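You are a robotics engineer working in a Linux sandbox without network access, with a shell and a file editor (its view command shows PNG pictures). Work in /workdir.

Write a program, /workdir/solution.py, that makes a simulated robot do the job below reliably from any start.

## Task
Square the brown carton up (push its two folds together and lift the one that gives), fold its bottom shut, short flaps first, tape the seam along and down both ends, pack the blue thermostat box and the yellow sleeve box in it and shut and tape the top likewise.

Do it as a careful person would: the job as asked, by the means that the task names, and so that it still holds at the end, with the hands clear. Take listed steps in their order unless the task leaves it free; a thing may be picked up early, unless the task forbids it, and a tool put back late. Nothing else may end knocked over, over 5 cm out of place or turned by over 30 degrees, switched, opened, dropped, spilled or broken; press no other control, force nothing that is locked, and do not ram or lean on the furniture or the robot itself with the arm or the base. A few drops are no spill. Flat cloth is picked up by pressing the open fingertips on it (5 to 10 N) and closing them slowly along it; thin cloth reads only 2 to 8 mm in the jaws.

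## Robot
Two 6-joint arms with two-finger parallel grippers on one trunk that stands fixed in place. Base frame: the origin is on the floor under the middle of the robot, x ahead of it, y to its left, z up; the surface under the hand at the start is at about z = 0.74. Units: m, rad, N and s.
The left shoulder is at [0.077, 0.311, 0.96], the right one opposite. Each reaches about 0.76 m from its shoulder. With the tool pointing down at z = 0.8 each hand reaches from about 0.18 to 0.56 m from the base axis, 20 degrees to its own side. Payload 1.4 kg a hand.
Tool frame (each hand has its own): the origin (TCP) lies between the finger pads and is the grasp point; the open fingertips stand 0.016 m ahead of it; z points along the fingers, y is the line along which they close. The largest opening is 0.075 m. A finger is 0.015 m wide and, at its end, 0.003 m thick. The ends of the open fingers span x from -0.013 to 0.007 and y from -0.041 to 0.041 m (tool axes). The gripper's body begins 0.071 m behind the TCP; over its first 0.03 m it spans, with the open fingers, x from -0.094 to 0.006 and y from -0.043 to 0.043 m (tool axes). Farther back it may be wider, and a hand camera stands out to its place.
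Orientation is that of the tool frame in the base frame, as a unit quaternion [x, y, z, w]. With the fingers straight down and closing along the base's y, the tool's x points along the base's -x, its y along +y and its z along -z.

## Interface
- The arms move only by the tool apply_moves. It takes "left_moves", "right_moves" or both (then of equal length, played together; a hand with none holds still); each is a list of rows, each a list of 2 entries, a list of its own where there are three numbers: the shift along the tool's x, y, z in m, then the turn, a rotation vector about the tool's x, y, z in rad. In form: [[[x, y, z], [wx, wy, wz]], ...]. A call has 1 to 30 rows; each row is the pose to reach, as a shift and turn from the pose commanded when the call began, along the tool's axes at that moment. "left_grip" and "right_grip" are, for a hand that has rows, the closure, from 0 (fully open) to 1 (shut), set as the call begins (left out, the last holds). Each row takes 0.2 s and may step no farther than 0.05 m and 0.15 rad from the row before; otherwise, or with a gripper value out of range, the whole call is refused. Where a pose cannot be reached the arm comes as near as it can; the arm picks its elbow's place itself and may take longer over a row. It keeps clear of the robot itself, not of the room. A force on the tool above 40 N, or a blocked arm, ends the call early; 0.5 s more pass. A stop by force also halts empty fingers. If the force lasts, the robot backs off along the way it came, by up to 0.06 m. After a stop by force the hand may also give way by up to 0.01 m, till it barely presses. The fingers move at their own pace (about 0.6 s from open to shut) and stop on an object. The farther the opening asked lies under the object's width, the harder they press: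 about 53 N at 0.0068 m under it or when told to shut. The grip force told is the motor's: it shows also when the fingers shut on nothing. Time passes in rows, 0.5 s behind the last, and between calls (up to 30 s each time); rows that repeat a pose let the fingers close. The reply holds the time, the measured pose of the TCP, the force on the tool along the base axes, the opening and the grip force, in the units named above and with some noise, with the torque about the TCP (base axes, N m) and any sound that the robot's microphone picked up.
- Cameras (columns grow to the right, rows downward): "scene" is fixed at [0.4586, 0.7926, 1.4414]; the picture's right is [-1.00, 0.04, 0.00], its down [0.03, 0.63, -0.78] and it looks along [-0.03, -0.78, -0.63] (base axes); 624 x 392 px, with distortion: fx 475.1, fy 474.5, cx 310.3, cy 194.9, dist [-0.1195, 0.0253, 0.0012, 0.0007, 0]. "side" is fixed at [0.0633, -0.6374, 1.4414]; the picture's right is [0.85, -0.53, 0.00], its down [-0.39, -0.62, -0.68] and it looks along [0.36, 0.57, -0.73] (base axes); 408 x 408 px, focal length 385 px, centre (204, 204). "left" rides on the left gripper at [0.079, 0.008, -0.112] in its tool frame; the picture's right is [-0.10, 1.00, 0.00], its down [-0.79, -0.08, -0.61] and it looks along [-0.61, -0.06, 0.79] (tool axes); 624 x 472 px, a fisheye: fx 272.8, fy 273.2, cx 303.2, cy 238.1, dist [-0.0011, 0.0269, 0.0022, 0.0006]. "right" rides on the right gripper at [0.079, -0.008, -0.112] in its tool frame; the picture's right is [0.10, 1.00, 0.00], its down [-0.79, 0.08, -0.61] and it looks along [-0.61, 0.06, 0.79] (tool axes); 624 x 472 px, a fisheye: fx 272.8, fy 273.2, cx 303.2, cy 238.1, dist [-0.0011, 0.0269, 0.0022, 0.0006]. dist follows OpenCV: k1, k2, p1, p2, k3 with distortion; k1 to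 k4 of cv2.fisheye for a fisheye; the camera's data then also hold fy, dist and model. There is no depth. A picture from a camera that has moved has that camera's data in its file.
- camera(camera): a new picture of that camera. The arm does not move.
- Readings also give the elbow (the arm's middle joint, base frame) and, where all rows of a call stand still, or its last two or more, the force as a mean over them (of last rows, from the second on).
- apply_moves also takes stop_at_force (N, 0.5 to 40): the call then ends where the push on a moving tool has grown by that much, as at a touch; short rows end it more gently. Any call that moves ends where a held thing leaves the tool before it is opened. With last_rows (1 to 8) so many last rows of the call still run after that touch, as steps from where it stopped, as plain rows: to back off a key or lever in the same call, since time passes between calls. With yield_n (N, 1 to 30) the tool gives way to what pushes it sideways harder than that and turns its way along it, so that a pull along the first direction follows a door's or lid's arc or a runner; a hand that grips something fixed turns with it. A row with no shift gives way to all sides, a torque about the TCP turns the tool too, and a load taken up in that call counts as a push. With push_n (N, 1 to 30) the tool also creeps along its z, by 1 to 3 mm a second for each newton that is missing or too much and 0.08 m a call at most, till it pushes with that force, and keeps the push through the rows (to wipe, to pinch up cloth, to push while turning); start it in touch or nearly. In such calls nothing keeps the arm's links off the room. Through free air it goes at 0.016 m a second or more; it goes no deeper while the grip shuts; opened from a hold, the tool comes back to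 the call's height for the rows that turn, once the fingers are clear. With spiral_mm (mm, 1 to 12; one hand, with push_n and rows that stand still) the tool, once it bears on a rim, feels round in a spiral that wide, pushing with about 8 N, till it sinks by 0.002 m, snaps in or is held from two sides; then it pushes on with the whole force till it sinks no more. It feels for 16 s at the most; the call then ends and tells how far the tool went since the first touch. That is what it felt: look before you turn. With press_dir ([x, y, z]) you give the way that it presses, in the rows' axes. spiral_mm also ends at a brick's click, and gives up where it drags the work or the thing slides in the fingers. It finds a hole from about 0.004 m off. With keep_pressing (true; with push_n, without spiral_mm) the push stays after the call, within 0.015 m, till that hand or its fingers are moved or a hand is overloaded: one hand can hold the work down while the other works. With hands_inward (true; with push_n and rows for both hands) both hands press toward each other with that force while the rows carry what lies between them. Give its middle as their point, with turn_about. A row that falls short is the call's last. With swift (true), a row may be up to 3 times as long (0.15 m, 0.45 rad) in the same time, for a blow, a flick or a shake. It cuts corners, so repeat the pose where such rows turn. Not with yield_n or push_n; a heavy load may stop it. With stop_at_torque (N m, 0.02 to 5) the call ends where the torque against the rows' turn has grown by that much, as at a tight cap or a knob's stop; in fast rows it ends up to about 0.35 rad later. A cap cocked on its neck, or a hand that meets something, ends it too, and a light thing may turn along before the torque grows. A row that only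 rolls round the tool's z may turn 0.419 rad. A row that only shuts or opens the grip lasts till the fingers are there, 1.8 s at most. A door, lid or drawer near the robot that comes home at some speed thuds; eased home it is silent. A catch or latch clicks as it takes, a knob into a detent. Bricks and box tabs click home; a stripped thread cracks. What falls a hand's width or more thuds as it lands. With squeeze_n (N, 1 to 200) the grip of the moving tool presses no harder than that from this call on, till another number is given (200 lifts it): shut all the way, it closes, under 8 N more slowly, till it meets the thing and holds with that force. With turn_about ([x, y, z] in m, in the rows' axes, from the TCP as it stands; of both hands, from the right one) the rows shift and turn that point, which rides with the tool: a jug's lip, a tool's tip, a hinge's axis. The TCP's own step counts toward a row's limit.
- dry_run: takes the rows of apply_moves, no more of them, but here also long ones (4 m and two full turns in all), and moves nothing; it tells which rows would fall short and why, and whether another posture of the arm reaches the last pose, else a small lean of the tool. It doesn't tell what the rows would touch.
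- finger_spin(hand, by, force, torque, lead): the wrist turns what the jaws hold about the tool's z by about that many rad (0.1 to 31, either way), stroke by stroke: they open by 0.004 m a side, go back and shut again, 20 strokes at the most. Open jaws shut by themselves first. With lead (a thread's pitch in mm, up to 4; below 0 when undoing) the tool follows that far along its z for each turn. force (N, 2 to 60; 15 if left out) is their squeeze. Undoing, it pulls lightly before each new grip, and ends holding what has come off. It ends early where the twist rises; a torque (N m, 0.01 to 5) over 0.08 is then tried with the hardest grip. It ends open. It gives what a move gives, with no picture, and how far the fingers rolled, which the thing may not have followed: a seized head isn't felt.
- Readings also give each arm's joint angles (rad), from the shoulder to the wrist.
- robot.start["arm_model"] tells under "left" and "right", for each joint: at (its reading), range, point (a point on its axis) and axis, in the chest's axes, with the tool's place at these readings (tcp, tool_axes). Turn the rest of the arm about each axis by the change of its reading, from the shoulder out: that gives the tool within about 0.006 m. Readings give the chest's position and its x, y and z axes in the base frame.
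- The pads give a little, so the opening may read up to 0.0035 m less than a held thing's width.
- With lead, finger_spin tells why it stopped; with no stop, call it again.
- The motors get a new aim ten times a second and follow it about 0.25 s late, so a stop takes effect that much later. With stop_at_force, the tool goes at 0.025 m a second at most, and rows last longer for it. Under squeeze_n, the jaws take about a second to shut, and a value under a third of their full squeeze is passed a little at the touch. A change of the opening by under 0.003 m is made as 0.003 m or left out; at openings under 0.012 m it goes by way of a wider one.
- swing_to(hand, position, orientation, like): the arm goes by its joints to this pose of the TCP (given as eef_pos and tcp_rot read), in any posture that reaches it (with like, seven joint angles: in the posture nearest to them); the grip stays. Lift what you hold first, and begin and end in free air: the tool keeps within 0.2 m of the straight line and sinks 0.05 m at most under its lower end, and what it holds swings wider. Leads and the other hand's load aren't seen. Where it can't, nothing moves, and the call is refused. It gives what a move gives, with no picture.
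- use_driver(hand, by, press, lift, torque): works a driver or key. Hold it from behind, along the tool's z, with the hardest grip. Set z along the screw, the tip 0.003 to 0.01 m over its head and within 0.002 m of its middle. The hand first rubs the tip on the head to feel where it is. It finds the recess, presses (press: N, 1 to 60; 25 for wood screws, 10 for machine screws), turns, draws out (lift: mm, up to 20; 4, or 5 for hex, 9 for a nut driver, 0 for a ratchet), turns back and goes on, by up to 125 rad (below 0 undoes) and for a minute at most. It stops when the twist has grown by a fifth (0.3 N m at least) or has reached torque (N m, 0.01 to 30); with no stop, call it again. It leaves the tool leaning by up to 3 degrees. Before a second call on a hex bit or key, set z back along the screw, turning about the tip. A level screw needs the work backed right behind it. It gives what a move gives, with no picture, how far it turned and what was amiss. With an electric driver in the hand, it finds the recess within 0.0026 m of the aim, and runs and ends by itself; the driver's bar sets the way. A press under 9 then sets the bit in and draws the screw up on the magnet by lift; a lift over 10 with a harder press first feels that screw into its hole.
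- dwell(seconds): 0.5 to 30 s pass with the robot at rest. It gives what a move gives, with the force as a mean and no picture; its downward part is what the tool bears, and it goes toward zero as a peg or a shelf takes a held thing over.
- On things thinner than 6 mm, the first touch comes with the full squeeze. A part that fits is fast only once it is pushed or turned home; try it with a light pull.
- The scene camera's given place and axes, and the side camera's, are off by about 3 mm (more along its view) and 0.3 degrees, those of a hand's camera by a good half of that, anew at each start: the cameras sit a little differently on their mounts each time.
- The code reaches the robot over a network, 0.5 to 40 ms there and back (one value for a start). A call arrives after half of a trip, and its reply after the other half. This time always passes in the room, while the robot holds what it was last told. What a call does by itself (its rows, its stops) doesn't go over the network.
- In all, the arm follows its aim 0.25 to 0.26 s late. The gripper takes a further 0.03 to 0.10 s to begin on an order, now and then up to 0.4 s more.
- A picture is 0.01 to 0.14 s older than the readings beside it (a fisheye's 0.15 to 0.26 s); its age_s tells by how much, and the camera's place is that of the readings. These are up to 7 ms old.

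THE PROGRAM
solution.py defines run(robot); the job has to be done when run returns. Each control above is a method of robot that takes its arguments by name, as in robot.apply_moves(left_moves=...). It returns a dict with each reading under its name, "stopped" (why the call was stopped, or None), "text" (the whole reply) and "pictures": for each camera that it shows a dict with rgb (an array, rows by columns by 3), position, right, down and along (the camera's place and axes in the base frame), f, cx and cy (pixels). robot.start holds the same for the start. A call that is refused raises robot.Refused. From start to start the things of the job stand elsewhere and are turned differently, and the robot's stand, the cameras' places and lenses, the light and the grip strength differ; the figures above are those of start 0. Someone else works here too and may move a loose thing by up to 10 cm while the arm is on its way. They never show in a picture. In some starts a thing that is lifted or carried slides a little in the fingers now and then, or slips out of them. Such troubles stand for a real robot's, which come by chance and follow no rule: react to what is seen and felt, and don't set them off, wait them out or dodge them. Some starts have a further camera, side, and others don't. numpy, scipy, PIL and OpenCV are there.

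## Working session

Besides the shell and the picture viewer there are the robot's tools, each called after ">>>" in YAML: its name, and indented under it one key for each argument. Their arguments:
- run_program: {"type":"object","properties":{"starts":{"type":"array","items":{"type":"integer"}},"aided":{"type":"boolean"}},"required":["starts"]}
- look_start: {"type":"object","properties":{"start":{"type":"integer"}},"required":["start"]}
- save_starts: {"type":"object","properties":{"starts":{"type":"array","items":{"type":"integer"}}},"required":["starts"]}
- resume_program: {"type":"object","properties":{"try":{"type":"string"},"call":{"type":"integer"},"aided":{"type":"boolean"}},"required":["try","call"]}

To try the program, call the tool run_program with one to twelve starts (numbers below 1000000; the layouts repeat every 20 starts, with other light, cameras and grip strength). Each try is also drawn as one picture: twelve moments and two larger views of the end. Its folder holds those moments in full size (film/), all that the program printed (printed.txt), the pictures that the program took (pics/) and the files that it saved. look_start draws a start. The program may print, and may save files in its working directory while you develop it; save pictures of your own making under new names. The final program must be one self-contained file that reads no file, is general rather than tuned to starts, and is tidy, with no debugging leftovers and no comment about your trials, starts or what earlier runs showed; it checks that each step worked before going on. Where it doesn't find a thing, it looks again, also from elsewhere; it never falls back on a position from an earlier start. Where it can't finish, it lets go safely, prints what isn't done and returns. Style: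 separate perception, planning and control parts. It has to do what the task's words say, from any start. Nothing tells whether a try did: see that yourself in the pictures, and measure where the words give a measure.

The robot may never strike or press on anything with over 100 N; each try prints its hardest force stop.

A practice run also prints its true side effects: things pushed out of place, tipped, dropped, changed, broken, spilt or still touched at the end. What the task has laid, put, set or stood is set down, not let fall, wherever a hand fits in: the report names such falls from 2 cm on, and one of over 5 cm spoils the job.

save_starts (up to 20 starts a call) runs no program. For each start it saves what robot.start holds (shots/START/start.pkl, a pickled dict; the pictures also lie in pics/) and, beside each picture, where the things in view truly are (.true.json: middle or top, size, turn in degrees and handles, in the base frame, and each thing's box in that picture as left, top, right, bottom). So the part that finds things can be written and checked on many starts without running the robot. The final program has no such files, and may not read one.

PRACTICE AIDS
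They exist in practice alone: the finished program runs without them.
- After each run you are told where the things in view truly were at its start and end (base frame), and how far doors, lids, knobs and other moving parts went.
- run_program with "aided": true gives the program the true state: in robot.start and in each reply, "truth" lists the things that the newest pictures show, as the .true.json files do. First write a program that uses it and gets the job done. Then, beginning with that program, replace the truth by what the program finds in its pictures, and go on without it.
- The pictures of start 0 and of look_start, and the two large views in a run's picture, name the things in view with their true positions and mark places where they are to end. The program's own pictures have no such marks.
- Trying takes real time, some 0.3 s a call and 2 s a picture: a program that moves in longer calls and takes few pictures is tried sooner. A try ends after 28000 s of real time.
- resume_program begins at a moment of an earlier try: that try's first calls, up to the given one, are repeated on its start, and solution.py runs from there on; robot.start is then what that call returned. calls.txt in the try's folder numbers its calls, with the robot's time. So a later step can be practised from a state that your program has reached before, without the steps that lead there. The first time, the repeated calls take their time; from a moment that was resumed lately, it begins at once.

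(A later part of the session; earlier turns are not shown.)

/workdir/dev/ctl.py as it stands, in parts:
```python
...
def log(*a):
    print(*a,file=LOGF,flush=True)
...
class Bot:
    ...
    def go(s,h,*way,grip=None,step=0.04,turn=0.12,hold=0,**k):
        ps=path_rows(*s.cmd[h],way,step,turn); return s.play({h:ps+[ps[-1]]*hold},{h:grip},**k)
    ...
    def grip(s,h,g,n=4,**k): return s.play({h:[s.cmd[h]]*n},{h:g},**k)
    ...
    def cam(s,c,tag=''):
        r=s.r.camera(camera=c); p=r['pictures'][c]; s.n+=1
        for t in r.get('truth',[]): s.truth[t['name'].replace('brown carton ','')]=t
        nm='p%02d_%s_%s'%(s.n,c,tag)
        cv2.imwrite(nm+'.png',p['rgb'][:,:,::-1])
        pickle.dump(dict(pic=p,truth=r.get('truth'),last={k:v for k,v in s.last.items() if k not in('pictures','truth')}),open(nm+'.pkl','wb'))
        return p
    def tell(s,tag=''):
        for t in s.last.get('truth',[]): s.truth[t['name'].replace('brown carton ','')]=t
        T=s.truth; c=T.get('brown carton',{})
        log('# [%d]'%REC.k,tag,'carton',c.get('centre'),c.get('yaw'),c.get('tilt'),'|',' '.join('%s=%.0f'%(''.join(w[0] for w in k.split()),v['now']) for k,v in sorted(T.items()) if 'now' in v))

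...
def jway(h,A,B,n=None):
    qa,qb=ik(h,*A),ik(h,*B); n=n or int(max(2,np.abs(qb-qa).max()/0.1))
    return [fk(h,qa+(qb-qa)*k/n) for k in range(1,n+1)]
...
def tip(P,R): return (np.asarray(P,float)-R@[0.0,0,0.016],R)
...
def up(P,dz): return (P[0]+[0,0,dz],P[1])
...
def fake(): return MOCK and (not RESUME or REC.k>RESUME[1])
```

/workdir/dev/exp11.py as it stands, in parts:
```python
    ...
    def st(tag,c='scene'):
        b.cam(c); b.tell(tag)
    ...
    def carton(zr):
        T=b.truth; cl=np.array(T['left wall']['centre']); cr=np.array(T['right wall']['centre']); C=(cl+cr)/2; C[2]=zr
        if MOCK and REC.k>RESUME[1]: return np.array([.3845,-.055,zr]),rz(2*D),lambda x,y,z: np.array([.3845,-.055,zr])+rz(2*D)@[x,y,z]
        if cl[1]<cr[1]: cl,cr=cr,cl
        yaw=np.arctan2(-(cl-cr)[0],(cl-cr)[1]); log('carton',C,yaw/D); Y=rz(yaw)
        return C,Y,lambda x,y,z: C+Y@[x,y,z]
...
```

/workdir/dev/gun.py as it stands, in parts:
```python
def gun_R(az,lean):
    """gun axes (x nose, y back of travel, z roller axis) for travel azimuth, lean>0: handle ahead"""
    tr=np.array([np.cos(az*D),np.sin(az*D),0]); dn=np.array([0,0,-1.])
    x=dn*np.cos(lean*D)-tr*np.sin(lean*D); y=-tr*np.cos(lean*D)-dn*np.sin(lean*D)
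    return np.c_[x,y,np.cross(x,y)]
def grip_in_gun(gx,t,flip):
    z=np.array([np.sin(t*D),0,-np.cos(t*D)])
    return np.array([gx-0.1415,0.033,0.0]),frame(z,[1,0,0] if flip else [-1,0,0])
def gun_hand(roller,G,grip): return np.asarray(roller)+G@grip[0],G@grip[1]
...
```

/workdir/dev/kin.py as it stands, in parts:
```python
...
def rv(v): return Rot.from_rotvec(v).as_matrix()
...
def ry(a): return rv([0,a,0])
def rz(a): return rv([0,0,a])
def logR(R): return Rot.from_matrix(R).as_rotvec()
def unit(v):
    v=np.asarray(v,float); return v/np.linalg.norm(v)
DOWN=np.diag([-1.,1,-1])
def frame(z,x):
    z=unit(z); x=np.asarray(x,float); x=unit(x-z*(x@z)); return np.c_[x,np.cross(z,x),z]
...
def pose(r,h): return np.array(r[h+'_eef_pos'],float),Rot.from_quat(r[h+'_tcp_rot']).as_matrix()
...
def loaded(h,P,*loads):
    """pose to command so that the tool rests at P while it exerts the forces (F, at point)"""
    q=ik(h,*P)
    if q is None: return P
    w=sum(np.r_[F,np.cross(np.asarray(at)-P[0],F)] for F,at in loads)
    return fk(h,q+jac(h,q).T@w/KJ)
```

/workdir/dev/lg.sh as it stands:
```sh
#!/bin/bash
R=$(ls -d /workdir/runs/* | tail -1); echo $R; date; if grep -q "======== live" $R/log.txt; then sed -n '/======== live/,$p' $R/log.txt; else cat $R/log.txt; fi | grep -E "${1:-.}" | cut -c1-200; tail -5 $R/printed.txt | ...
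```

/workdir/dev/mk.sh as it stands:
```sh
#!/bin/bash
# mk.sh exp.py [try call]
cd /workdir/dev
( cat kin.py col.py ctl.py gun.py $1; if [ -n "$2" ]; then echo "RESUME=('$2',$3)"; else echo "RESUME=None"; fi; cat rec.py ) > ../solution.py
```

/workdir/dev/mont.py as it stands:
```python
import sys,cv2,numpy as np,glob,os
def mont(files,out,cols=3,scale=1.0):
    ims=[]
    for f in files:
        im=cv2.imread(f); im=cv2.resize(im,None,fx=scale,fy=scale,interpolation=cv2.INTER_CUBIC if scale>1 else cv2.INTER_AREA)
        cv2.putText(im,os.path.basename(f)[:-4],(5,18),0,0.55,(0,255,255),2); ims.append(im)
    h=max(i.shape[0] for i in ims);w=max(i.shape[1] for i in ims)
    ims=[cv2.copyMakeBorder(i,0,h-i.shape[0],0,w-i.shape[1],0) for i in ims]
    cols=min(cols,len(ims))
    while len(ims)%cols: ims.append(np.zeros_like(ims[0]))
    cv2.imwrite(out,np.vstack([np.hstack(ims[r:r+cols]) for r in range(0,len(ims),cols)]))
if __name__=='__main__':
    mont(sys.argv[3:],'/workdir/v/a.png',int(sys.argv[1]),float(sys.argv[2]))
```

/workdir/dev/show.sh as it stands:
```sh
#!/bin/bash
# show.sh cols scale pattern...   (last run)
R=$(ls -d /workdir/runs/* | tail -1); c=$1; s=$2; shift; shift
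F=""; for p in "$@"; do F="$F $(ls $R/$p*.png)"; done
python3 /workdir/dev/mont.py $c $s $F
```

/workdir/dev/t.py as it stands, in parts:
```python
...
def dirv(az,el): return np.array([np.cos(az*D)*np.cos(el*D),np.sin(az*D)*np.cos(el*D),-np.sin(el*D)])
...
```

```bash
cd /workdir/dev; for f in exp9.py exp11.py exp12.py exp13.py exp14.py exp15.py; do echo "#### $f $(wc -l < $f)"; done; cat exp15.py; cat mock.py
```

```text
#### exp9.py 68
#### exp11.py 97
#### exp12.py 131
#### exp13.py 141
#### exp14.py 149
#### exp15.py 153
def run(robot):
    b=Bot(robot); b.cam('scene'); T=b.truth; c=T['brown carton']
    J=lambda h,P,**k: b.go(h,*jway(h,b.cmd[h],P),**k)
    R=rz(-89*D)@DOWN; P=(np.array([0.406,0.105,0.765]),R)
    J('left',up(P,0.1)); b.go('left',P,step=0.02); b.grip('left',1,7,squeeze_n=12); b.go('left',up(P,0.06),step=0.02)
    P=(np.array([0.33,0.24,0.765]),rz(0)@DOWN); b.go('left',up(P,0.06),P,step=0.02); b.grip('left',0,squeeze_n=200); b.go('left',up(P,0.1))
    C=np.array(c['centre']); C[2]=0.74; Q=rz((c['yaw']+90)*D)
    W=lambda x,y,z: C+Q@[x,y,z]
    RL=Q@frame(dirv(-80,35),[-1,0,0]); RR=Q@frame([0,0.45,-1],[0,1,0])
    b.both(jway('left',b.cmd['left'],tip(W(0,0.125,0.15),RL)),jway('right',b.cmd['right'],tip(W(0,-0.28,0.15),RR)),1,1)
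    b.both([tip(W(0,0.125,0.03),RL)],[tip(W(0,-0.28,0.03),RR)])
    b.go('left',tip(W(0,0.125,-0.02),RL),stop_at_force=8); b.cam('left')
    b.go('right',tip(W(0,-0.28,-0.02),RR),stop_at_force=8)
    zl=(b.cmd['left'][0]+RL@[0,0,0.016])[2]-0.74; zr=(b.cmd['right'][0]+RR@[0,0,0.016])[2]-0.74; log(zl,zr)
    b.both([tip(W(0,0.105,zl+0.001),RL)],[tip(W(0,-0.26,zr+0.001),RR)],step=0.005); b.cam('right'); b.tell()
    arc=lambda a: tip(W(0,-0.110-0.148*np.cos(a*D),zr+0.144*np.sin(a*D)),RR)
    a0=0
    for a in (20,50,90,110,125):
        b.go('right',*[arc(x) for x in np.arange(a0+5,a+1,5)],step=0.02); a0=a; b.cam('scene'); b.tell(a)
    b.cam('left');b.cam('right')
    b.go('right',*[arc(x) for x in np.arange(120,69,-5)],step=0.02); b.cam('scene'); b.tell('rel')
    b.go('right',*[arc(x) for x in np.arange(65,39,-5)],step=0.02); b.cam('scene'); b.tell('rel40')
    b.go('right',*[arc(x) for x in np.arange(35,14,-5)],step=0.02); b.cam('scene'); b.tell('rel15')
    robot.dwell(seconds=10); b.cam('scene'); b.tell('rel15')
    # live from 35
    c=b.truth['back wall']; C=np.array(c['centre']); C[2]=0.74; Q=rz((b.truth['brown carton']['yaw']+90)*D)
    def st(tag,c='scene'):
        b.cam(c); b.tell(tag)
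    def grasp(E,phi,bend,Y=np.eye(3),skew=3,side=-1):
        Q=Y@ry(phi*D); a=Q[:,0]; w=Q[:,2]
        H=np.array(E)-a*0.176+w*0.148
        Qf=Y@ry((phi+bend)*D); d=Qf[:,0]; n=Qf[:,2]
        z=d*np.cos(skew*D)+Y[:,1]*np.sin(skew*D)
        return H-d*0.06,frame(z,side*np.cross(n,z))
    E=W(0.1255,-0.01,0); G=grasp(E,0,32,Q); pre=(G[0]+[-0.035,0,-0.018],G[1])
    b.go('left',tip(W(0,0.26,0.03),RL),tip(W(0,0.32,0.25),RL))
    b.go('right',(b.cmd['right'][0]+[0,-0.03,0.16],DOWN))
    b.go('right',*jway('right',b.cmd['right'],up(G,0.1)),up(pre,0.06),pre,grip=0); b.cam('right')
    b.go('right',up(G,-0.018),G,step=0.01); b.grip('right',1,5); st('shut')
    ye=-0.16
    b.go('right',*[grasp([xe,y,.74],phi,bend) for xe,y,phi,bend in ((.48,-0.2,20,15),(.36,ye,45,0),(.29,ye,60,0),(.29,ye,75,-3),(.29,ye,90,-5))],step=0.012,turn=0.04); st('B','side')
    Rl=frame([0.4,-0.5,-1],[-1,-1,0])
    yl=ye+0.01+0.105; zr=0.9165
    def fl(a,r=0.062): return tip([0.335,yl-r*np.sin(a*D)+0.004*np.cos(a*D),zr+r*np.cos(a*D)+0.004*np.sin(a*D)],Rl)
    P=tip([0.36,yl+0.10,0.978],Rl); b.go('left',P); b.cam('left')
    b.go('left',fl(0),step=0.008); st(0,'side'); b.cam('left')
    # live from 49
    b.go('left',tip([0.335,yl-0.008,0.978],Rl),tip([0.335,yl+0.04,0.978],Rl),step=0.008); st('left off','side')
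    b.grip('right',0); b.go('right',(b.cmd['right'][0]+[-0.01,0,0.035],b.cmd['right'][1])); st('free','side')
    T=b.truth; cl=np.array(T['left wall']['centre']); cr=np.array(T['right wall']['centre']); cl[2]=cr[2]=0.9165; log(cl,cr)
    Rl=frame([0.3,-0.2,-1],[-1,0,0]); Rr=frame([0.3,0.2,-1],[-1,0,0])
    def fl(h,a,r=0.06,lag=0.008):
        s=SG[h]; n=np.array([0,s,0]); c=(cl if s<0 else cr)
        return tip(c+n*(r*np.sin(a*D)+(lag-0.006)*np.cos(a*D))+[0,0,r*np.cos(a*D)+0.002*np.sin(a*D)],Rl if s<0 else Rr)
    b.go('right',(fl('right',-40)[0]+[0,-0.03,0.07],Rr))
    b.both([fl('left',-30)],[fl('right',-30)],1,1)
    def arc(a0,a1,r=0.06):
        A=np.linspace(a0,a1,int(abs(a1-a0)/6)+1)[1:]; b.play({h:[fl(h,a,r) for a in A] for h in SG}); st(a1,'side')
    arc(-30,30); arc(30,60); arc(60,90,0.05); b.cam('left'); b.cam('right'); arc(90,20,0.05);  arc(20,110,0.045); arc(110,130,0.04); b.cam('right'); arc(130,20,0.045); b.cam('right')
    # live from 74
    T=b.truth; cl=np.array(T['left wall']['centre']); cr=np.array(T['right wall']['centre']); cl[2]=cr[2]=0.9165; log(cl,cr)
    Y=rz(5*D); RR={'left':Y@frame([0.4,-0.1,-1],[-1,0,0]),'right':Y@frame([0.15,0,-1],[-1,0,0])}
    def at(h,inw,z): return tip((cl if h=='left' else cr)+Y@[0,SG[h]*inw,z],RR[h])
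    b.both([at('left',0,0.05)],[at('right',0,0.05)],0,0)
    b.both([at('left',0.003,0.0),at('left',0.0,-0.025)],[at('right',0.003,0.0),at('right',0.0,-0.025)],step=0.008); st('in','side')
    b.play({h:[b.cmd[h]]*8 for h in SG},{h:1 for h in SG},squeeze_n=15); st('pinch','side')
    # live from 79
    Cn=np.array([0.38,-0.04,0.9165]); Co=(cl+cr)/2; Yn=rz(-5*D)
    mv=lambda P,dz: (Cn+Yn@(P[0]-Co)+[0,0,dz],Yn@P[1])
    P={h:b.cmd[h] for h in SG}
    b.both(*[[up(P[h],0.012),mv(P[h],0.012),mv(P[h],0)] for h in SG],step=0.015); st('moved','side')
    b.play({h:[b.cmd[h]]*4 for h in SG},{h:0 for h in SG},squeeze_n=200)
    b.both(*[[up(b.cmd[h],0.06),(b.cmd[h][0]+[-0.02,-0.08*SG[h],0.08],ry(-8*D)@b.cmd[h][1])] for h in SG],step=0.015); st('out','side')
    zr=0.9165
    def carton(zr):
        T=b.truth; cl=np.array(T['left wall']['centre']); cr=np.array(T['right wall']['centre']); C=(cl+cr)/2; C[2]=zr
        if MOCK and REC.k>RESUME[1]: return np.array([.3845,-.055,zr]),rz(2*D),lambda x,y,z: np.array([.3845,-.055,zr])+rz(2*D)@[x,y,z]
        if cl[1]<cr[1]: cl,cr=cr,cl
        yaw=np.arctan2(-(cl-cr)[0],(cl-cr)[1]); log('carton',C,yaw/D); Y=rz(yaw)
        return C,Y,lambda x,y,z: C+Y@[x,y,z]
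    def long_flaps(zr):
        C,Y,W=carton(zr)
        def fg(h,th,back=0,r=0.054,inset=0.012,lead=0):
            which,end,pitch=(-1,1,8) if h=='left' else (1,-1,22)
            out=Y@[which,0,0]; ax=Y@[0,end,0]; d=np.array([0,0,1.])*np.cos(th*D)-out*np.sin(th*D)
            z=-ax*np.cos(pitch*D)-d*np.sin(pitch*D); x=ax*np.sin(pitch*D)-d*np.cos(pitch*D)
            L=rv(np.cross([0,0,1.],-out)*lead*D); return C+out*0.076+ax*(0.105-inset)+d*r-L@z*back,L@frame(z,x)
        b.both(*[jway(h,b.cmd[h],fg(h,0,0.045,lead=18 if h=='right' else 0)) for h in SG]); b.cam('left'); b.cam('right')
        b.both(*[[fg(h,0,lead=15 if h=='right' else 0)] for h in SG],step=0.01)
        b.play({h:[b.cmd[h]]*5 for h in SG},{h:1 for h in SG}); st('grip','side')
        def roll(a0,a1,b0,b1,n=8):
            b.play({'left':[fg('left',a) for a in np.linspace(a0,a1,n+1)[1:]],'right':[fg('right',a) for a in np.linspace(b0,b1,n+1)[1:]]}); st((a1,b1),'side')
        roll(0,25,12,25,4); roll(25,55,25,55,5); roll(55,80,55,50,4); b.cam('left'); b.cam('right'); robot.dwell(seconds=30); 
        b.go('left',fg('left',65),fg('left',55),grip=0.6,step=0.01); b.go('left',fg('left',50,0.06),step=0.01); st('left off','side')
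        b.go('right',*[fg('right',a) for a in (56,62,68,74)]); st('far','side'); b.cam('right')
        b.go('right',*[fg('right',a) for a in (66,58,50,42)]); b.go('right',fg('right',42,0.06),grip=0.6,step=0.01); st('off','side'); robot.dwell(seconds=20); st('off','side'); b.cam('left')
    long_flaps(zr)
    # live from 111
    C,Y,W=carton(zr)
    Gc=np.array([0.515,-0.572,0.769]); Gq=rz(17*D); R=Gq@ry(-25*D)@DOWN; p=Gc+Gq@[-0.062,-0.017,-0.002]
    J('right',(np.array([0.38,-0.33,0.97]),ry(-20*D)@DOWN),grip=0)
    J('right',(p+[0,0,0.1],R)); b.go('right',(p,R),step=0.02); b.grip('right',1,6)
    pk=np.array([0.31,-0.62,p[2]]); Rk=rz(30*D)@ry(-25*D)@DOWN
    b.go('right',(p+[0,0,0.05],R),(pk+[0,0,0.05],Rk),(pk,Rk),step=0.015); b.grip('right',0); b.go('right',(pk+[0,0,0.1],Rk)); b.cam('right'); t=b.truth['red tape gun']; log(t)
    Gc=np.array(t['centre']); Gq=rz(t['yaw']*D)
    if fake(): Gq=rz(30*D); Gc=pk-Gq@[-0.062,-0.017,-0.002]
    p=Gc+Gq@[-0.062,-0.017,-0.002]; R=Gq@rz(np.pi)@DOWN
    J('right',(p+[0,0,0.1],R)); b.cam('right'); b.go('right',(p,R),step=0.02); b.grip('right',1,6); b.go('right',(p+[0,0,0.2],R),step=0.02); b.cam('right')
    gr=grip_in_gun(-0.062,0,True); az=90+np.arctan2(Y[1,0],Y[0,0])/D
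    corr=[np.zeros(3),np.zeros(3)]
    def G(y,z,lean,F=(0,0,0)):
        Q=rv(corr[1])@gun_R(az,lean); P=gun_hand(W(0,y,z)+corr[0],Q,gr)
        return loaded('right',P,(np.array([0,0,5.]),P[0]+Q@[0.08,0.017,0]),(Y@np.array(F,float),W(0,y,z)+corr[0]))
    def gun_true(lean):
        t=b.truth['red tape gun']; c=np.array(t['centre']); d=c-np.array(t['handles'][0]); Q=gun_R(az,lean)
        for _ in range(3): Q=rv(np.cross(unit(Q@[.0933,.017,0]),unit(d)))@Q
        ro=c+Q@[.1415,-.05,0]; log('  roller',Y.T@(ro-C),'tilt',logR(Q@gun_R(az,lean).T)/D); return ro,Q
    J('right',G(-0.16,0.05,10))
    RH=Y@frame([0.1,-1,-1],[0,1,0])
    def hold(z,F,y=0.06):
        P=tip(W(0,y,z),RH); return loaded('left',P,(np.array([0,0,-F]),W(0,y,z)))
    b.go('left',*jway('left',b.cmd['left'],hold(0.08,0,0.10)),hold(0.075,0),grip=0); b.cam('left')
    for _ in range(2):
        b.cam('scene'); ro,Q=gun_true(10)
        if not fake(): corr[0]+=W(0,-0.16,0.05)-ro; corr[1]+=logR(gun_R(az,10)@Q.T)
        b.go('right',G(-0.16,0.05,10))
    b.cam('scene'); gun_true(10); log(corr)
    for z,F,g in ((0.045,2,0),(0.025,8,0),(0.012,14,0.3),(0.004,16,0.5)):
        b.go('left',hold(z,F),step=0.008,grip=g); st(z,'side'); pm,Rm=pose(b.last,'left'); log('  tip',Y.T@(pm+Rm@[0,0,.016]-C),logR(Rm@RH.T)/D)
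    b.cam('left')
    b.go('right',G(-0.16,-0.045,10),G(-0.13,-0.045,10),step=0.02); b.cam('scene'); gun_true(10)
    # live from 145
    def tp(tag,lean):
        b.cam('scene',tag); gun_true(lean); b.tell(tag)
    b.go('right',G(-0.1195,-0.045,10),G(-0.1195,-0.045,10,(0,5,0)),step=0.005,hold=3); tp('wall',10)
    b.go('right',G(-0.1195,-0.005,10,(0,5,0)),step=0.005); tp('up',10)
    b.go('right',G(-0.1195,0.010,10,(0,3,0)),G(-0.113,0.024,10,(0,2,0)),step=0.005); tp('over',10); b.cam('left')
    b.go('right',G(-0.095,0.024,10),step=0.005); tp('over',10)
    b.go('right',G(-0.09,0.015,10,(0,1,-4)),step=0.005); tp('down',10); b.cam('left')
    b.go('right',G(-0.04,0.015,0,(0,1,-4)),step=0.008); tp('top',0); b.cam('left')
    b.go('right',G(-0.0,0.015,-10,(0,1,-4)),step=0.008); tp('top',-10); b.cam('left'); b.cam('side')
    # live from 164
    b.go('left',hold(0.02,0),hold(0.05,0,0.10),hold(0.03,0,0.25),step=0.02); tp('leftoff',-10)
    RV=frame([0.3,-1,-0.35],[0,0,-1])
    b.go('left',(W(-0.09,0.24,-0.0),RV)); b.cam('left')
    b.go('right',G(0.05,0.015,15,(0,0,-3)),G(0.095,0.015,42,(0,0,-3)),step=0.008,turn=0.05); tp('end',42); b.cam('left')
    b.go('right',G(0.102,0.015,42,(0,0,-1)),G(0.112,0.018,42),G(0.125,0.012,42),G(0.127,-0.005,42),step=0.004); tp('round',42); b.cam('left')
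    for y,z in ((0.121,-0.01),(0.118,-0.02),(0.114,-0.035),(0.108,-0.05)):
        b.go('right',G(y,z,42),step=0.004); tp('down',42); b.cam('left')
    # live from 187
    b.go('left',(W(-0.07,0.27,-0.045),frame([0.5,-1,-0.3],[0,0,-1])))
    for y,z,l in ((0.15,0.0,42),(0.17,0.04,42),(0.17,0.04,15),(0.17,0.04,-10),(0.17,0.11,-10),(0.2,0.11,10)):
        b.go('right',G(y,z,l),step=0.01,turn=0.06); tp('away',l); b.cam('left')
import sys,pickle,numpy as np,os
os.system('rm -rf /tmp/mock'); os.makedirs('/tmp/mock',exist_ok=True); os.chdir('/tmp/mock')
ns={}; exec(compile(open('/workdir/solution.py').read(),'solution.py','exec'),ns); ns['MOCK']=True
from scipy.spatial.transform import Rotation as Rot
class M:
    class Refused(Exception): pass
    def __init__(s,a):
        if a.isdigit(): s.start=pickle.load(open(f'/workdir/shots/{a}/start.pkl','rb'))
        else:
            s.start=pickle.load(open('/workdir/shots/0/start.pkl','rb')); d=pickle.load(open(a,'rb')); s.start.update(d['last']); s.start['truth']=d['truth'] or []
        if a.isdigit():
            import json,glob
            s.start['truth']=[t for f in glob.glob(f'/workdir/shots/{a}/pics/*.true.json') for t in json.load(open(f))['things']]
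        s.cur=dict(s.start); s.cur['text']=''
    def set(s,h,p,R):
        s.cur[h+'_eef_pos']=list(p); s.cur[h+'_tcp_rot']=Rot.from_matrix(R).as_quat().tolist()
        q=ns['ik'](h,p,R)
        if q is not None: s.cur[h+'_joint angles']=[q[0],q[1],0,*q[2:]]
    def apply_moves(s,**k):
        for h in('left','right'):
            if h+'_moves' in k:
                p,R=ns['pose'](s.cur,h); d,w=k[h+'_moves'][-1]; s.set(h,p+R@d,R@Rot.from_rotvec(w).as_matrix())
        return dict(s.cur)
    def swing_to(s,hand,position,orientation,like=None):
        s.set(hand,np.array(position),Rot.from_quat(orientation).as_matrix()); return dict(s.cur)
    def camera(s,camera): return dict(s.cur)
    def dwell(s,seconds): return dict(s.cur)
m=M(sys.argv[1])
if ns['RESUME']:
    for k in range(ns['RESUME'][1]+1):
        r=pickle.load(open('/workdir/runs/%s/rec/%04d.pkl'%(ns['RESUME'][0],k),'rb'))[2]
        if isinstance(r,dict): m.cur.update({a:v for a,v in r.items() if a not in('pictures','text','stopped')})
ns['run'](m); ns['LOGF'].close()
print(''.join(l for l in open('log.txt') if not l.startswith(('   TEXT',' r [',' l [',' swing','#'))))
```

View /workdir/start0/pics/000_scene.png

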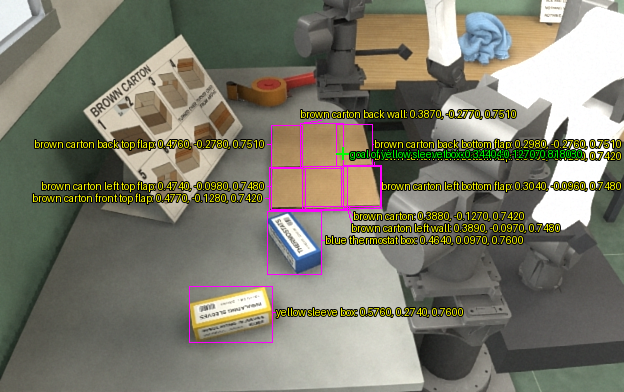

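```bash
cd /workdir/dev; python3 - <<'E'
s=open('exp11.py').read()
s+='''    # live from 111
    C,Y,W=carton(zr)
    def fgl(C,Y,th,back=0,r=0.054,inset=0.012,pitch=8):
        out=Y@[-1,0,0]; ax=Y@[0,1,0]; d=np.array([0,0,1.])*np.cos(th*D)-out*np.sin(th*D)
        z=-ax*np.cos(pitch*D)-d*np.sin(pitch*D); x=ax*np.sin(pitch*D)-d*np.cos(pitch*D)
        return C+out*0.076+ax*(0.105-inset)+d*r-z*back,frame(z,x)
    J('right',(np.array([0.38,-0.40,0.97]),ry(-20*D)@DOWN),grip=0)
    b.go('left',fgl(C,Y,43,0.05),fgl(C,Y,43),step=0.01); b.grip('left',1,5)
    Cn=np.array([0.40,-0.15,zr]); Yn=rz(35*D)
    b.go('left',up(fgl(C,Y,43),0.004),up(fgl(Cn,Yn,43),0.004),fgl(Cn,Yn,43),step=0.012,turn=0.06); st('moved','side')
    b.go('left',fgl(Cn,Yn,43,0.06),grip=0.6,step=0.01); st('off','side')
    C,Y,W=carton(zr)
    if fake(): C,Y=Cn,Yn; W=lambda x,y,z: C+Y@[x,y,z]
    Gc=np.array([0.515,-0.572,0.769]); Gq=rz(17*D); R=Gq@ry(-25*D)@DOWN; p=Gc+Gq@[-0.062,-0.017,-0.002]
    J('right',(p+[0,0,0.1],R)); b.go('right',(p,R),step=0.02); b.grip('right',1,6)
    pk=np.array([0.31,-0.62,p[2]]); Rk=rz(30*D)@ry(-25*D)@DOWN
    b.go('right',(p+[0,0,0.05],R),(pk+[0,0,0.05],Rk),(pk,Rk),step=0.015); b.grip('right',0); b.go('right',(pk+[0,0,0.1],Rk)); b.cam('right'); t=b.truth['red tape gun']; log(t)
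    Gc=np.array(t['centre']); Gq=rz(t['yaw']*D)
    if fake(): Gq=rz(30*D); Gc=pk-Gq@[-0.062,-0.017,-0.002]
    p=Gc+Gq@[-0.062,-0.017,-0.002]; R=Gq@rz(np.pi)@DOWN; park=(p,R)
    J('right',(p+[0,0,0.1],R)); b.cam('right'); b.go('right',(p,R),step=0.02); b.grip('right',1,6); b.go('right',(p+[0,0,0.2],R),step=0.02); b.cam('right')
    gr=grip_in_gun(-0.062,0,True); az=90+np.arctan2(Y[1,0],Y[0,0])/D
    corr=[np.zeros(3),np.zeros(3)]
    def G(y,z,lean,F=(0,0,0)):
        Q=rv(corr[1])@gun_R(az,lean); P=gun_hand(W(0,y,z)+corr[0],Q,gr)
        return loaded('right',P,(np.array([0,0,5.]),P[0]+Q@[0.08,0.017,0]),(Y@np.array(F,float),W(0,y,z)+corr[0]))
    def gun_true(lean):
        t=b.truth['red tape gun']; c=np.array(t['centre']); d=c-np.array(t['handles'][0]); Q=gun_R(az,lean)
        for _ in range(3): Q=rv(np.cross(unit(Q@[.0933,.017,0]),unit(d)))@Q
        ro=c+Q@[.1415,-.05,0]; log('  roller',Y.T@(ro-C),'tilt',logR(Q@gun_R(az,lean).T)/D); return ro,Q
    J('right',G(-0.16,0.05,10))
    RH=Y@frame([0.1,-1,-1],[0,1,0])
    def hold(z,F,y=0.06):
        P=tip(W(0,y,z),RH); return loaded('left',P,(np.array([0,0,-F]),W(0,y,z)))
    b.go('left',*jway('left',b.cmd['left'],hold(0.08,0,0.10)),hold(0.075,0),grip=0); b.cam('left')
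    for _ in range(2):
        b.cam('scene'); ro,Q=gun_true(10)
        if not fake(): corr[0]+=W(0,-0.16,0.05)-ro; corr[1]+=logR(gun_R(az,10)@Q.T)
        b.go('right',G(-0.16,0.05,10))
    b.cam('scene'); gun_true(10); log(corr)
    for z,F,g in ((0.045,2,0),(0.025,8,0),(0.012,14,0.3),(0.004,16,0.5)):
        b.go('left',hold(z,F),step=0.008,grip=g); st(z,'side'); pm,Rm=pose(b.last,'left'); log('  tip',Y.T@(pm+Rm@[0,0,.016]-C),logR(Rm@RH.T)/D)
    b.cam('left')
    b.go('right',G(-0.16,-0.045,10),G(-0.13,-0.045,10),step=0.02); b.cam('scene'); gun_true(10)
    def tp(tag,lean):
        b.cam('scene',tag); gun_true(lean); b.tell(tag)
    b.go('right',G(-0.1195,-0.045,10),G(-0.1195,-0.045,10,(0,5,0)),step=0.005,hold=3); tp('wall',10)
    b.go('right',G(-0.1195,-0.005,10,(0,5,0)),step=0.005); tp('up',10)
    b.go('right',G(-0.1195,0.010,10,(0,3,0)),G(-0.113,0.024,10,(0,2,0)),G(-0.095,0.024,10),G(-0.09,0.015,10,(0,1,-4)),step=0.005); tp('down',10)
    b.go('right',G(-0.04,0.015,0,(0,1,-4)),G(-0.0,0.015,-10,(0,1,-4)),step=0.008); tp('top',-10); b.cam('left'); b.cam('side')
    RK=Y@frame(dirv(-110,20),[0,0,1]); RK=frame(dirv(-110,20),[0,0,1])
    def keep(z,F,x=0.055,y=0.06):
        P=tip(W(x,y,z),RK); return loaded('left',P,(np.array([0,0,-F]),W(x,y,z)))
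    b.go('left',hold(0.02,0),hold(0.035,0,0.09),step=0.02); b.go('left',keep(0.03,0,y=0.08),keep(0.02,0),keep(0.004,0),keep(0.004,10),grip=1,step=0.02); tp('keep',-10); b.cam('left'); b.cam('side')
'''
open('exp16.py','w').write(s)
E
./mk.sh exp16.py 026_start19 111; python3 mock.py 19 | sed -n '/live/,$p'
```

```text
======== live from call 111
carton [ 0.3845 -0.06    0.9165] 1.3384429210237379
{'name': 'red tape gun', 'centre': [0.515, -0.572, 0.769], 'size': [0.307, 0.125, 0.058], 'yaw': 17.0, 'tilt': 0, 'foot_top_z': [0.74, 0.798], 'handles': [[0.431, -0.616, 0.769]]}
  roller [-0.0102 -0.3625 -0.1814] tilt [ 38.0889 -72.7152  30.1579]
  roller [-0.0102 -0.3625 -0.1814] tilt [ 38.0889 -72.7152  30.1579]
  roller [-0.0102 -0.3625 -0.1814] tilt [ 38.0889 -72.7152  30.1579]
[array([0., 0., 0.]), array([0., 0., 0.])]
  tip [0.0015 0.0631 0.0322] [2.2138 1.7393 0.3485]
  tip [ 0.0001  0.0862 -0.0151] [7.2803 5.7791 0.287 ]
  tip [-0.0013  0.112  -0.0522] [12.3294  9.8156  0.2597]
  tip [-0.0018  0.1216 -0.0674] [14.0017 11.155   0.2583]
  roller [-0.0102 -0.3625 -0.1814] tilt [ 38.0889 -72.7152  30.1579]
  roller [-0.0102 -0.3625 -0.1814] tilt [ 38.0889 -72.7152  30.1579]
  roller [-0.0102 -0.3625 -0.1814] tilt [ 38.0889 -72.7152  30.1579]
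  roller [-0.0102 -0.3625 -0.1814] tilt [ 38.0889 -72.7152  30.1579]
  roller [-0.0092 -0.355  -0.1575] tilt [ 41.7404 -79.6863   0.5083]
  roller [-0.0092 -0.355  -0.1575] tilt [ 41.7404 -79.6863   0.5083]
```

```bash
cd /workdir/dev; cat >> exp16.py <<'E'
    b.go('right',G(0.05,0.015,15,(0,0,-4)),G(0.095,0.015,42,(0,0,-4)),step=0.008,turn=0.05); tp('end',42); b.cam('left')
    b.go('right',G(0.105,0.015,42,(0,0,-3)),G(0.116,0.014,42),G(0.124,0.006,42),G(0.122,-0.005,42),step=0.004); tp('round',42); b.cam('side')
    b.go('right',G(0.1195,-0.008,42,(0,-4,0)),step=0.004); tp('wall',42)
    b.go('right',G(0.1195,-0.05,42,(0,-4,0)),step=0.005); tp('down',42); b.cam('side')
    for y,z,l in ((0.125,-0.06,42),(0.135,-0.065,42),(0.15,-0.065,42),(0.17,-0.06,42),(0.19,0.0,42)):
        b.go('right',G(y,z,l),step=0.008,turn=0.06); tp('away',l); b.cam('side')
E
./mk.sh exp16.py 026_start19 111; python3 mock.py 19 | sed -n '/live/,$p' | grep -v -E "roller|tip"
```

```text
======== live from call 111
carton [ 0.3845 -0.06    0.9165] 1.3384429210237379
{'name': 'red tape gun', 'centre': [0.515, -0.572, 0.769], 'size': [0.307, 0.125, 0.058], 'yaw': 17.0, 'tilt': 0, 'foot_top_z': [0.74, 0.798], 'handles': [[0.431, -0.616, 0.769]]}
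[array([0., 0., 0.]), array([0., 0., 0.])]
```

>>> resume_program:
  try: "026_start19"
  call: 111
  aided: true

```text
start 19: the program ran to its end; ended at 310 s after 83 calls; force stops 0; side effects: carton back top is still touched; carton front bottom is still touched; tape gun is still touched; picture: runs/033_start19/film.png
truly, at the start (base frame, m): brown carton middle [0.4, -0.152, 0.742], turned -87.0 degrees; blue thermostat box middle [0.406, 0.105, 0.76], turned -89.0 degrees; brown carton inside top [0.356, -0.154, 0.818], turned -87.0 degrees; yellow sleeve box middle [0.52, 0.207, 0.76], turned -124.0 degrees; brown carton left bottom flap middle [0.314, -0.127, 0.748], turned to 0.0 degrees (shut 90.0, open 0.0); brown carton front bottom flap middle [0.312, -0.157, 0.742], turned to 0.0 degrees (shut 90.0, open 0.0); brown carton left wall middle [0.399, -0.122, 0.748], turned to 2.0 degrees (shut 90.0, open 0.0); brown carton back bottom flap middle [0.32, -0.306, 0.751], turned to 0.0 degrees (shut 90.0, open 0.0); brown carton left top flap middle [0.484, -0.118, 0.748], turned to 0.0 degrees (shut 90.0, open 0.0); brown carton back wall middle [0.408, -0.302, 0.751], turned to 178.0 degrees (shut 90.0, open 0.0); brown carton front top flap middle [0.489, -0.147, 0.742], turned to 0.0 degrees (shut 90.0, open 0.0); brown carton right bottom flap middle [0.325, -0.336, 0.744], turned to -0.0 degrees (shut 90.0, open 0.0); brown carton right wall middle [0.41, -0.332, 0.744], turned to 2.0 degrees (shut 90.0, open 0.0); brown carton back top flap middle [0.497, -0.297, 0.751], turned to 0.0 degrees (shut 90.0, open 0.0)
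truly, at the end (base frame, m): brown carton middle [0.332, -0.119, 0.866], turned -114.0 degrees; blue thermostat box middle [0.28, 0.238, 0.76], turned 1.0 degrees; brown carton inside top [0.329, -0.032, 0.849], turned -114.0 degrees; yellow sleeve box middle [0.52, 0.207, 0.76], turned -124.0 degrees; brown carton front bottom flap middle [0.387, -0.058, 0.849], turned to 38.5 degrees (shut 90.0, open 0.0); brown carton left bottom flap middle [0.331, -0.019, 0.92], turned to 99.8 degrees (shut 90.0, open 0.0); red tape gun middle [0.321, 0.031, 1.034], turned -35.0 degrees; brown carton left wall middle [0.301, -0.033, 0.964], turned to 92.5 degrees (shut 90.0, open 0.0); brown carton back bottom flap middle [0.331, 0.033, 0.842], turned to 36.7 degrees (shut 90.0, open 0.0); brown carton right bottom flap middle [0.32, -0.049, 0.786], turned to 100.9 degrees (shut 90.0, open 0.0); brown carton back wall middle [0.251, 0.011, 0.854], turned to 87.5 degrees (shut 90.0, open 0.0); brown carton left top flap middle [0.23, -0.077, 0.965], turned to 22.0 degrees (shut 90.0, open 0.0); brown carton front top flap middle [0.259, -0.167, 0.882], turned to -4.6 degrees (shut 90.0, open 0.0); brown carton right wall middle [0.282, -0.075, 0.756], turned to 92.5 degrees (shut 90.0, open 0.0); brown carton back top flap middle [0.187, 0.017, 0.859], turned to -88.6 degrees (shut 90.0, open 0.0); brown carton right top flap middle [0.211, -0.118, 0.775], turned to 6.8 degrees (shut 90.0, open 0.0)
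truly, parts that move: brown carton left bottom flap turns from 90 (shut) to 0 (open) degrees: 0 at the start, 0 to 116.9 on the way, 99.8 at the end; brown carton front bottom flap turns from 90 (shut) to 0 (open) degrees: 0 at the start, 0 to 43.4 on the way, 38.5 at the end; brown carton left wall turns from 90 (shut) to 0 (open) degrees: 2 at the start, 2 to 92.5 on the way, 92.5 at the end; brown carton back bottom flap turns from 90 (shut) to 0 (open) degrees: 0 at the start, 0 to 39.3 on the way, 36.7 at the end; brown carton left top flap turns from 90 (shut) to 0 (open) degrees: 0 at the start, -1 to 46.1 on the way, 22 at the end; brown carton back wall turns from 90 (shut) to 0 (open) degrees: 178 at the start, 87.5 to 178 on the way, 87.5 at the end; brown carton front top flap turns from 90 (shut) to 0 (open) degrees: 0 at the start, -18.7 to 0.8 on the way, -4.6 at the end; brown carton right bottom flap turns from 90 (shut) to 0 (open) degrees: -0 at the start, -0 to 102.2 on the way, 100.9 at the end
```

```bash
cd /workdir/dev; ./lg.sh '^#|roller|TEXT|tip|LOW|carton' | cut -c1-170
```

```text
/workdir/runs/033_start19
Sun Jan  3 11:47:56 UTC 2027
carton [ 0.3845 -0.06    0.9165] 1.3384429210237379
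# [117] moved carton [0.326, -0.193, 0.868] -55.0 90 | bbf=37 btf=1 bw=93 fbf=42 ftf=1 lbf=102 ltf=-1 lw=87 rbf=102 rtf=1 rw=87
# [119] off carton [0.327, -0.194, 0.866] -55.0 90 | bbf=37 btf=1 bw=93 fbf=42 ftf=1 lbf=102 ltf=-1 lw=87 rbf=102 rtf=1 rw=87
carton [ 0.3915 -0.1525  0.9165] 35.10174005584748
  roller [-0.0063 -0.1653  0.0564] tilt [-2.2686  2.2297 -1.159 ]
  roller [ 0.0012 -0.1607  0.0493] tilt [-0.5796 -0.0237 -0.1163]
  roller [ 0.0012 -0.1614  0.0493] tilt [-0.0153 -0.5885  0.1751]
# [143] 0.045 carton [0.329, -0.194, 0.866] -56.0 90 | bbf=36 btf=1 bw=93 fbf=42 ftf=1 lbf=102 ltf=-1 lw=87 rbf=102 rtf=1 rw=87
  tip [0.0011 0.0649 0.0374] [2.2476 1.713  0.4647]
# [145] 0.025 carton [0.34, -0.178, 0.866] -60.0 90 | bbf=36 btf=2 bw=93 fbf=43 ftf=-1 lbf=102 ltf=-1 lw=87 rbf=102 rtf=1 rw=87
  tip [-0.0034  0.0747  0.0005] [ 4.0223  4.8457 -0.0481]
# [147] 0.012 carton [0.351, -0.18, 0.866] -60.0 90 | bbf=36 btf=2 bw=93 fbf=40 ftf=-3 lbf=102 ltf=-1 lw=87 rbf=102 rtf=1 rw=87
  tip [-0.0058  0.0716 -0.0128] [ 2.6085  4.6086 -0.3182]
# [149] 0.004 carton [0.374, -0.172, 0.864] -56.0 86 | bbf=36 btf=1 bw=92 fbf=29 ftf=-19 lbf=117 ltf=-1 lw=88 rbf=102 rtf=1 rw=88
  tip [-0.0005  0.0712 -0.0285] [3.5209 3.7067 0.6593]
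   TEXT ['stopped in row 2 (left hand): the held thing left the tool; the commanded pose is now the measured one']
  roller [-0.0077 -0.1483  0.0199] tilt [ 1.2954  2.9431 -0.616 ]
  roller [ 0.0126 -0.1335 -0.0352] tilt [-0.1861 -3.5257  1.0289]
# [154] wall carton [0.383, -0.174, 0.866] -52.0 89 | bbf=36 btf=1 bw=90 fbf=25 ftf=-7 lbf=110 ltf=-1 lw=90 rbf=102 rtf=1 rw=90
  roller [ 0.0153 -0.1233  0.0092] tilt [ 0.9443 -4.1027  1.4445]
# [156] up carton [0.383, -0.174, 0.866] -53.0 89 | bbf=36 btf=1 bw=90 fbf=25 ftf=-7 lbf=110 ltf=-1 lw=90 rbf=102 rtf=1 rw=90
  roller [-0.0003 -0.1215  0.0149] tilt [-3.9202 -3.2107  0.138 ]
# [158] down carton [0.375, -0.178, 0.867] -57.0 89 | bbf=36 btf=1 bw=93 fbf=25 ftf=-7 lbf=114 ltf=-1 lw=87 rbf=102 rtf=1 rw=87
  roller [ 0.0072 -0.1218  0.0122] tilt [-18.3047 -15.2866   0.0113]
# [160] top carton [0.38, -0.172, 0.866] -55.0 89 | bbf=36 btf=1 bw=93 fbf=25 ftf=-10 lbf=114 ltf=-1 lw=87 rbf=102 rtf=1 rw=87
   TEXT ['stopped in row 4 (left hand): the held thing left the tool; the commanded pose is now the measured one']
  roller [ 0.0711 -0.0451 -0.0084] tilt [  7.0369 -21.4074   0.1228]
# [165] keep carton [0.352, -0.123, 0.874] -106.0 100 | bbf=34 btf=-66 bw=88 fbf=41 ftf=-8 lbf=100 ltf=-1 lw=92 rbf=101 rtf=7 rw=92
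  roller [0.0917 0.0308 0.0119] tilt [ -7.0088 -20.8669  16.89  ]
# [170] end carton [0.347, -0.122, 0.876] -107.0 101 | bbf=34 btf=-66 bw=88 fbf=42 ftf=-5 lbf=100 ltf=9 lw=92 rbf=101 rtf=7 rw=92
  roller [0.0965 0.0548 0.0133] tilt [ -8.2741 -22.2313  17.3934]
# [173] round carton [0.348, -0.122, 0.875] -108.0 101 | bbf=34 btf=-67 bw=88 fbf=42 ftf=-5 lbf=100 ltf=12 lw=92 rbf=101 rtf=7 rw=92
  roller [0.0926 0.0368 0.0096] tilt [-11.1237 -23.1146  16.2071]
# [176] wall carton [0.352, -0.123, 0.869] -110.0 98 | bbf=36 btf=-70 bw=88 fbf=40 ftf=-5 lbf=100 ltf=10 lw=92 rbf=101 rtf=7 rw=92
  roller [0.0943 0.0199 0.0133] tilt [-15.03   -26.2171  16.5853]
# [178] down carton [0.356, -0.124, 0.864] -115.0 96 | bbf=39 btf=-71 bw=88 fbf=39 ftf=-5 lbf=100 ltf=24 lw=92 rbf=101 rtf=7 rw=92
  roller [0.1    0.022  0.0148] tilt [-14.9685 -27.1438  17.613 ]
# [181] away carton [0.356, -0.123, 0.865] -114.0 96 | bbf=39 btf=-70 bw=88 fbf=39 ftf=-5 lbf=100 ltf=31 lw=92 rbf=101 rtf=7 rw=92
  roller [0.1087 0.0373 0.0111] tilt [-14.7219 -28.0589  18.7662]
# [184] away carton [0.355, -0.123, 0.865] -113.0 97 | bbf=39 btf=-70 bw=88 fbf=39 ftf=-5 lbf=100 ltf=40 lw=92 rbf=101 rtf=7 rw=92
  roller [0.109  0.0482 0.0089] tilt [-15.1398 -27.7062  18.0814]
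# [187] away carton [0.353, -0.122, 0.867] -111.0 97 | bbf=37 btf=-70 bw=88 fbf=40 ftf=-5 lbf=100 ltf=46 lw=92 rbf=101 rtf=7 rw=92
  roller [0.1024 0.0542 0.0135] tilt [-17.6796 -27.9514  16.4497]
# [190] away carton [0.347, -0.121, 0.869] -109.0 98 | bbf=36 btf=-73 bw=88 fbf=40 ftf=-5 lbf=100 ltf=40 lw=92 rbf=101 rtf=7 rw=92
  roller [0.0906 0.0794 0.0263] tilt [-17.2819 -25.1335  13.7602]
# [193] away carton [0.332, -0.119, 0.866] -114.0 97 | bbf=37 btf=-89 bw=88 fbf=38 ftf=-5 lbf=100 ltf=22 lw=92 rbf=101 rtf=7 rw=92
```

```bash
cd /workdir/dev; ls ../runs/033_start19/p*.png | xargs -n1 basename | tr '\n' ' ' | cut -c400-; ./show.sh 3 1 p39 p43 p44 p45 p46 p47
```

```text
de_.png p29_side_.png p30_side_.png p31_right_.png p32_side_.png p33_right_.png p34_side_.png p35_side_.png p36_side_.png p37_side_.png p38_left_.png p39_right_.png p40_side_.png p41_side_.png p42_side_.png p43_side_.png p44_left_.png p45_right_.png p46_side_.png p47_side_.png p48_right_.png p49_side_.png p50_side_.png p51_left_.png p52_side_.png p53_side_.png p54_right_.png p55_right_.png p56_right_.png p57_left_.png p58_scene_.png p59_scene_.png p60_scene_.png p61_side_.png p62_side_.png p63_side_.png p64_side_.png p65_left_.png p66_scene_.png p67_scene_wall.png p68_scene_up.png p69_scene_down.png p70_scene_top.png p71_left_.png p72_side_.png p73_scene_keep.png p74_left_.png p75_side_.png p76_scene_end.png p77_left_.png p78_scene_round.png p79_side_.png p80_scene_wall.png p81_scene_down.png p82_side_.png p83_scene_away.png p84_side_.png p85_scene_away.png p86_side_.png p87_scene_away.png p88_side_.png p89_scene_away.png p90_side_.png p91_scene_away.png p92_side_.png 
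```

View /workdir/v/a.png

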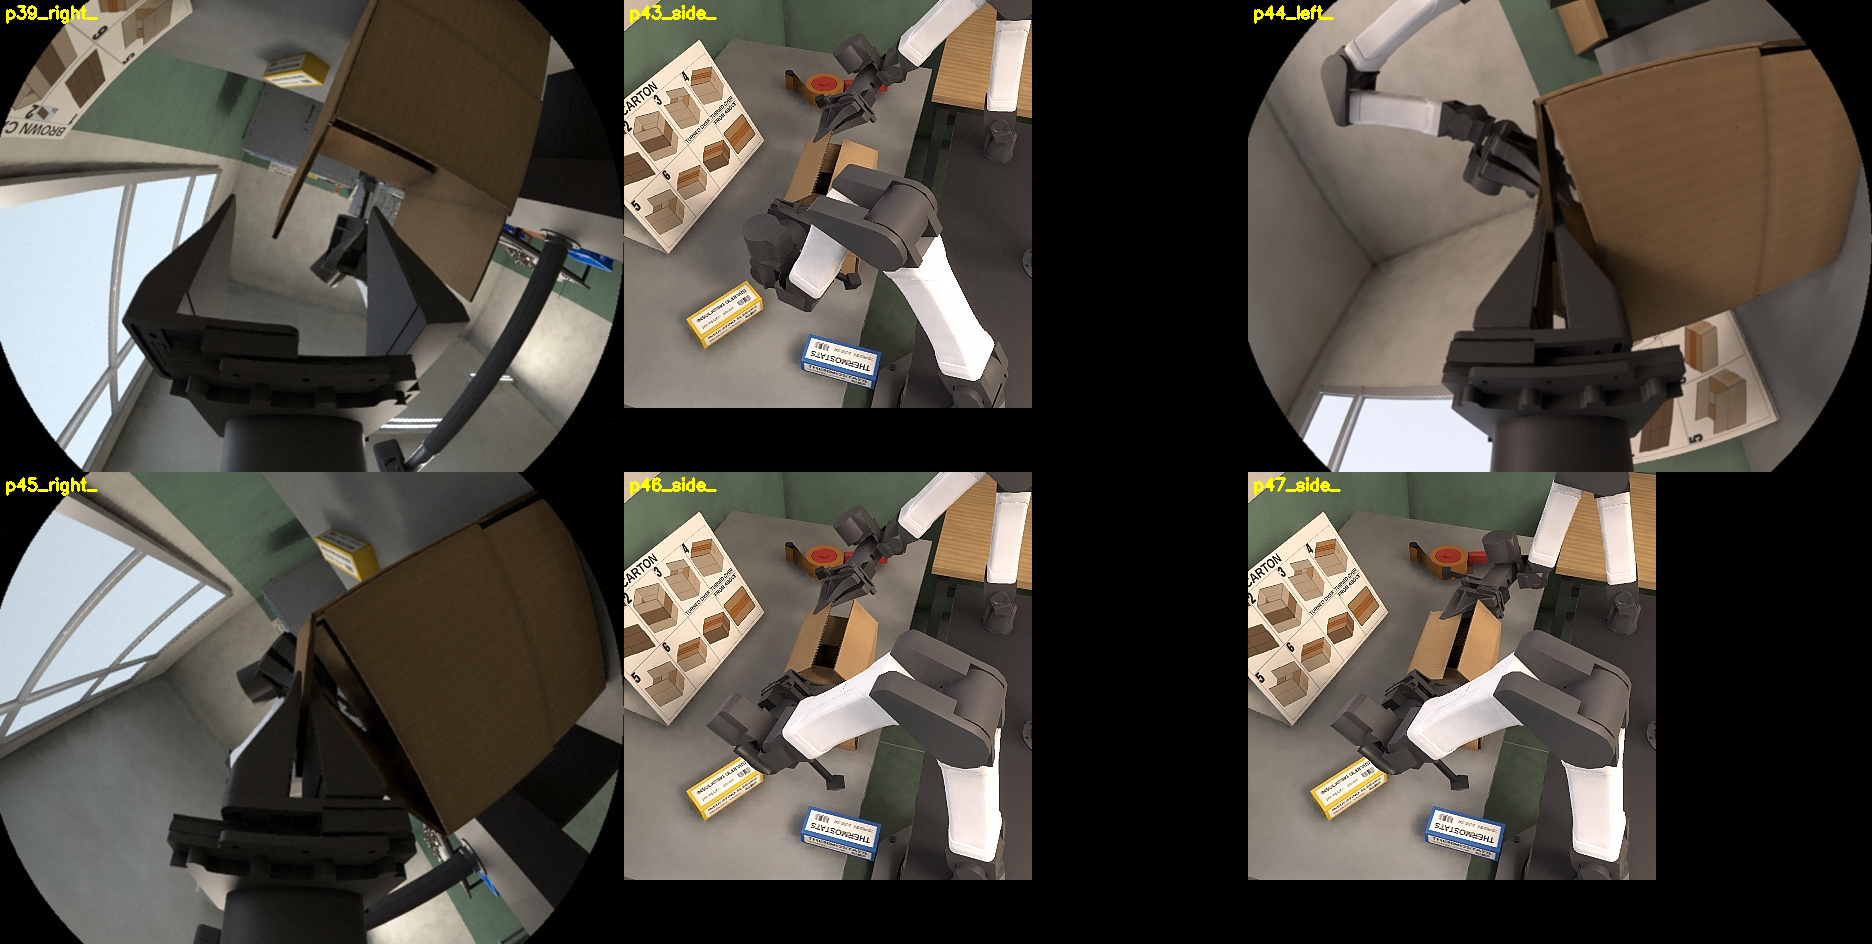

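```bash
cd /workdir/dev; ./show.sh 3 0.9 p57 p65 p60 p61 p62 p64
```

```text
(no output)
```

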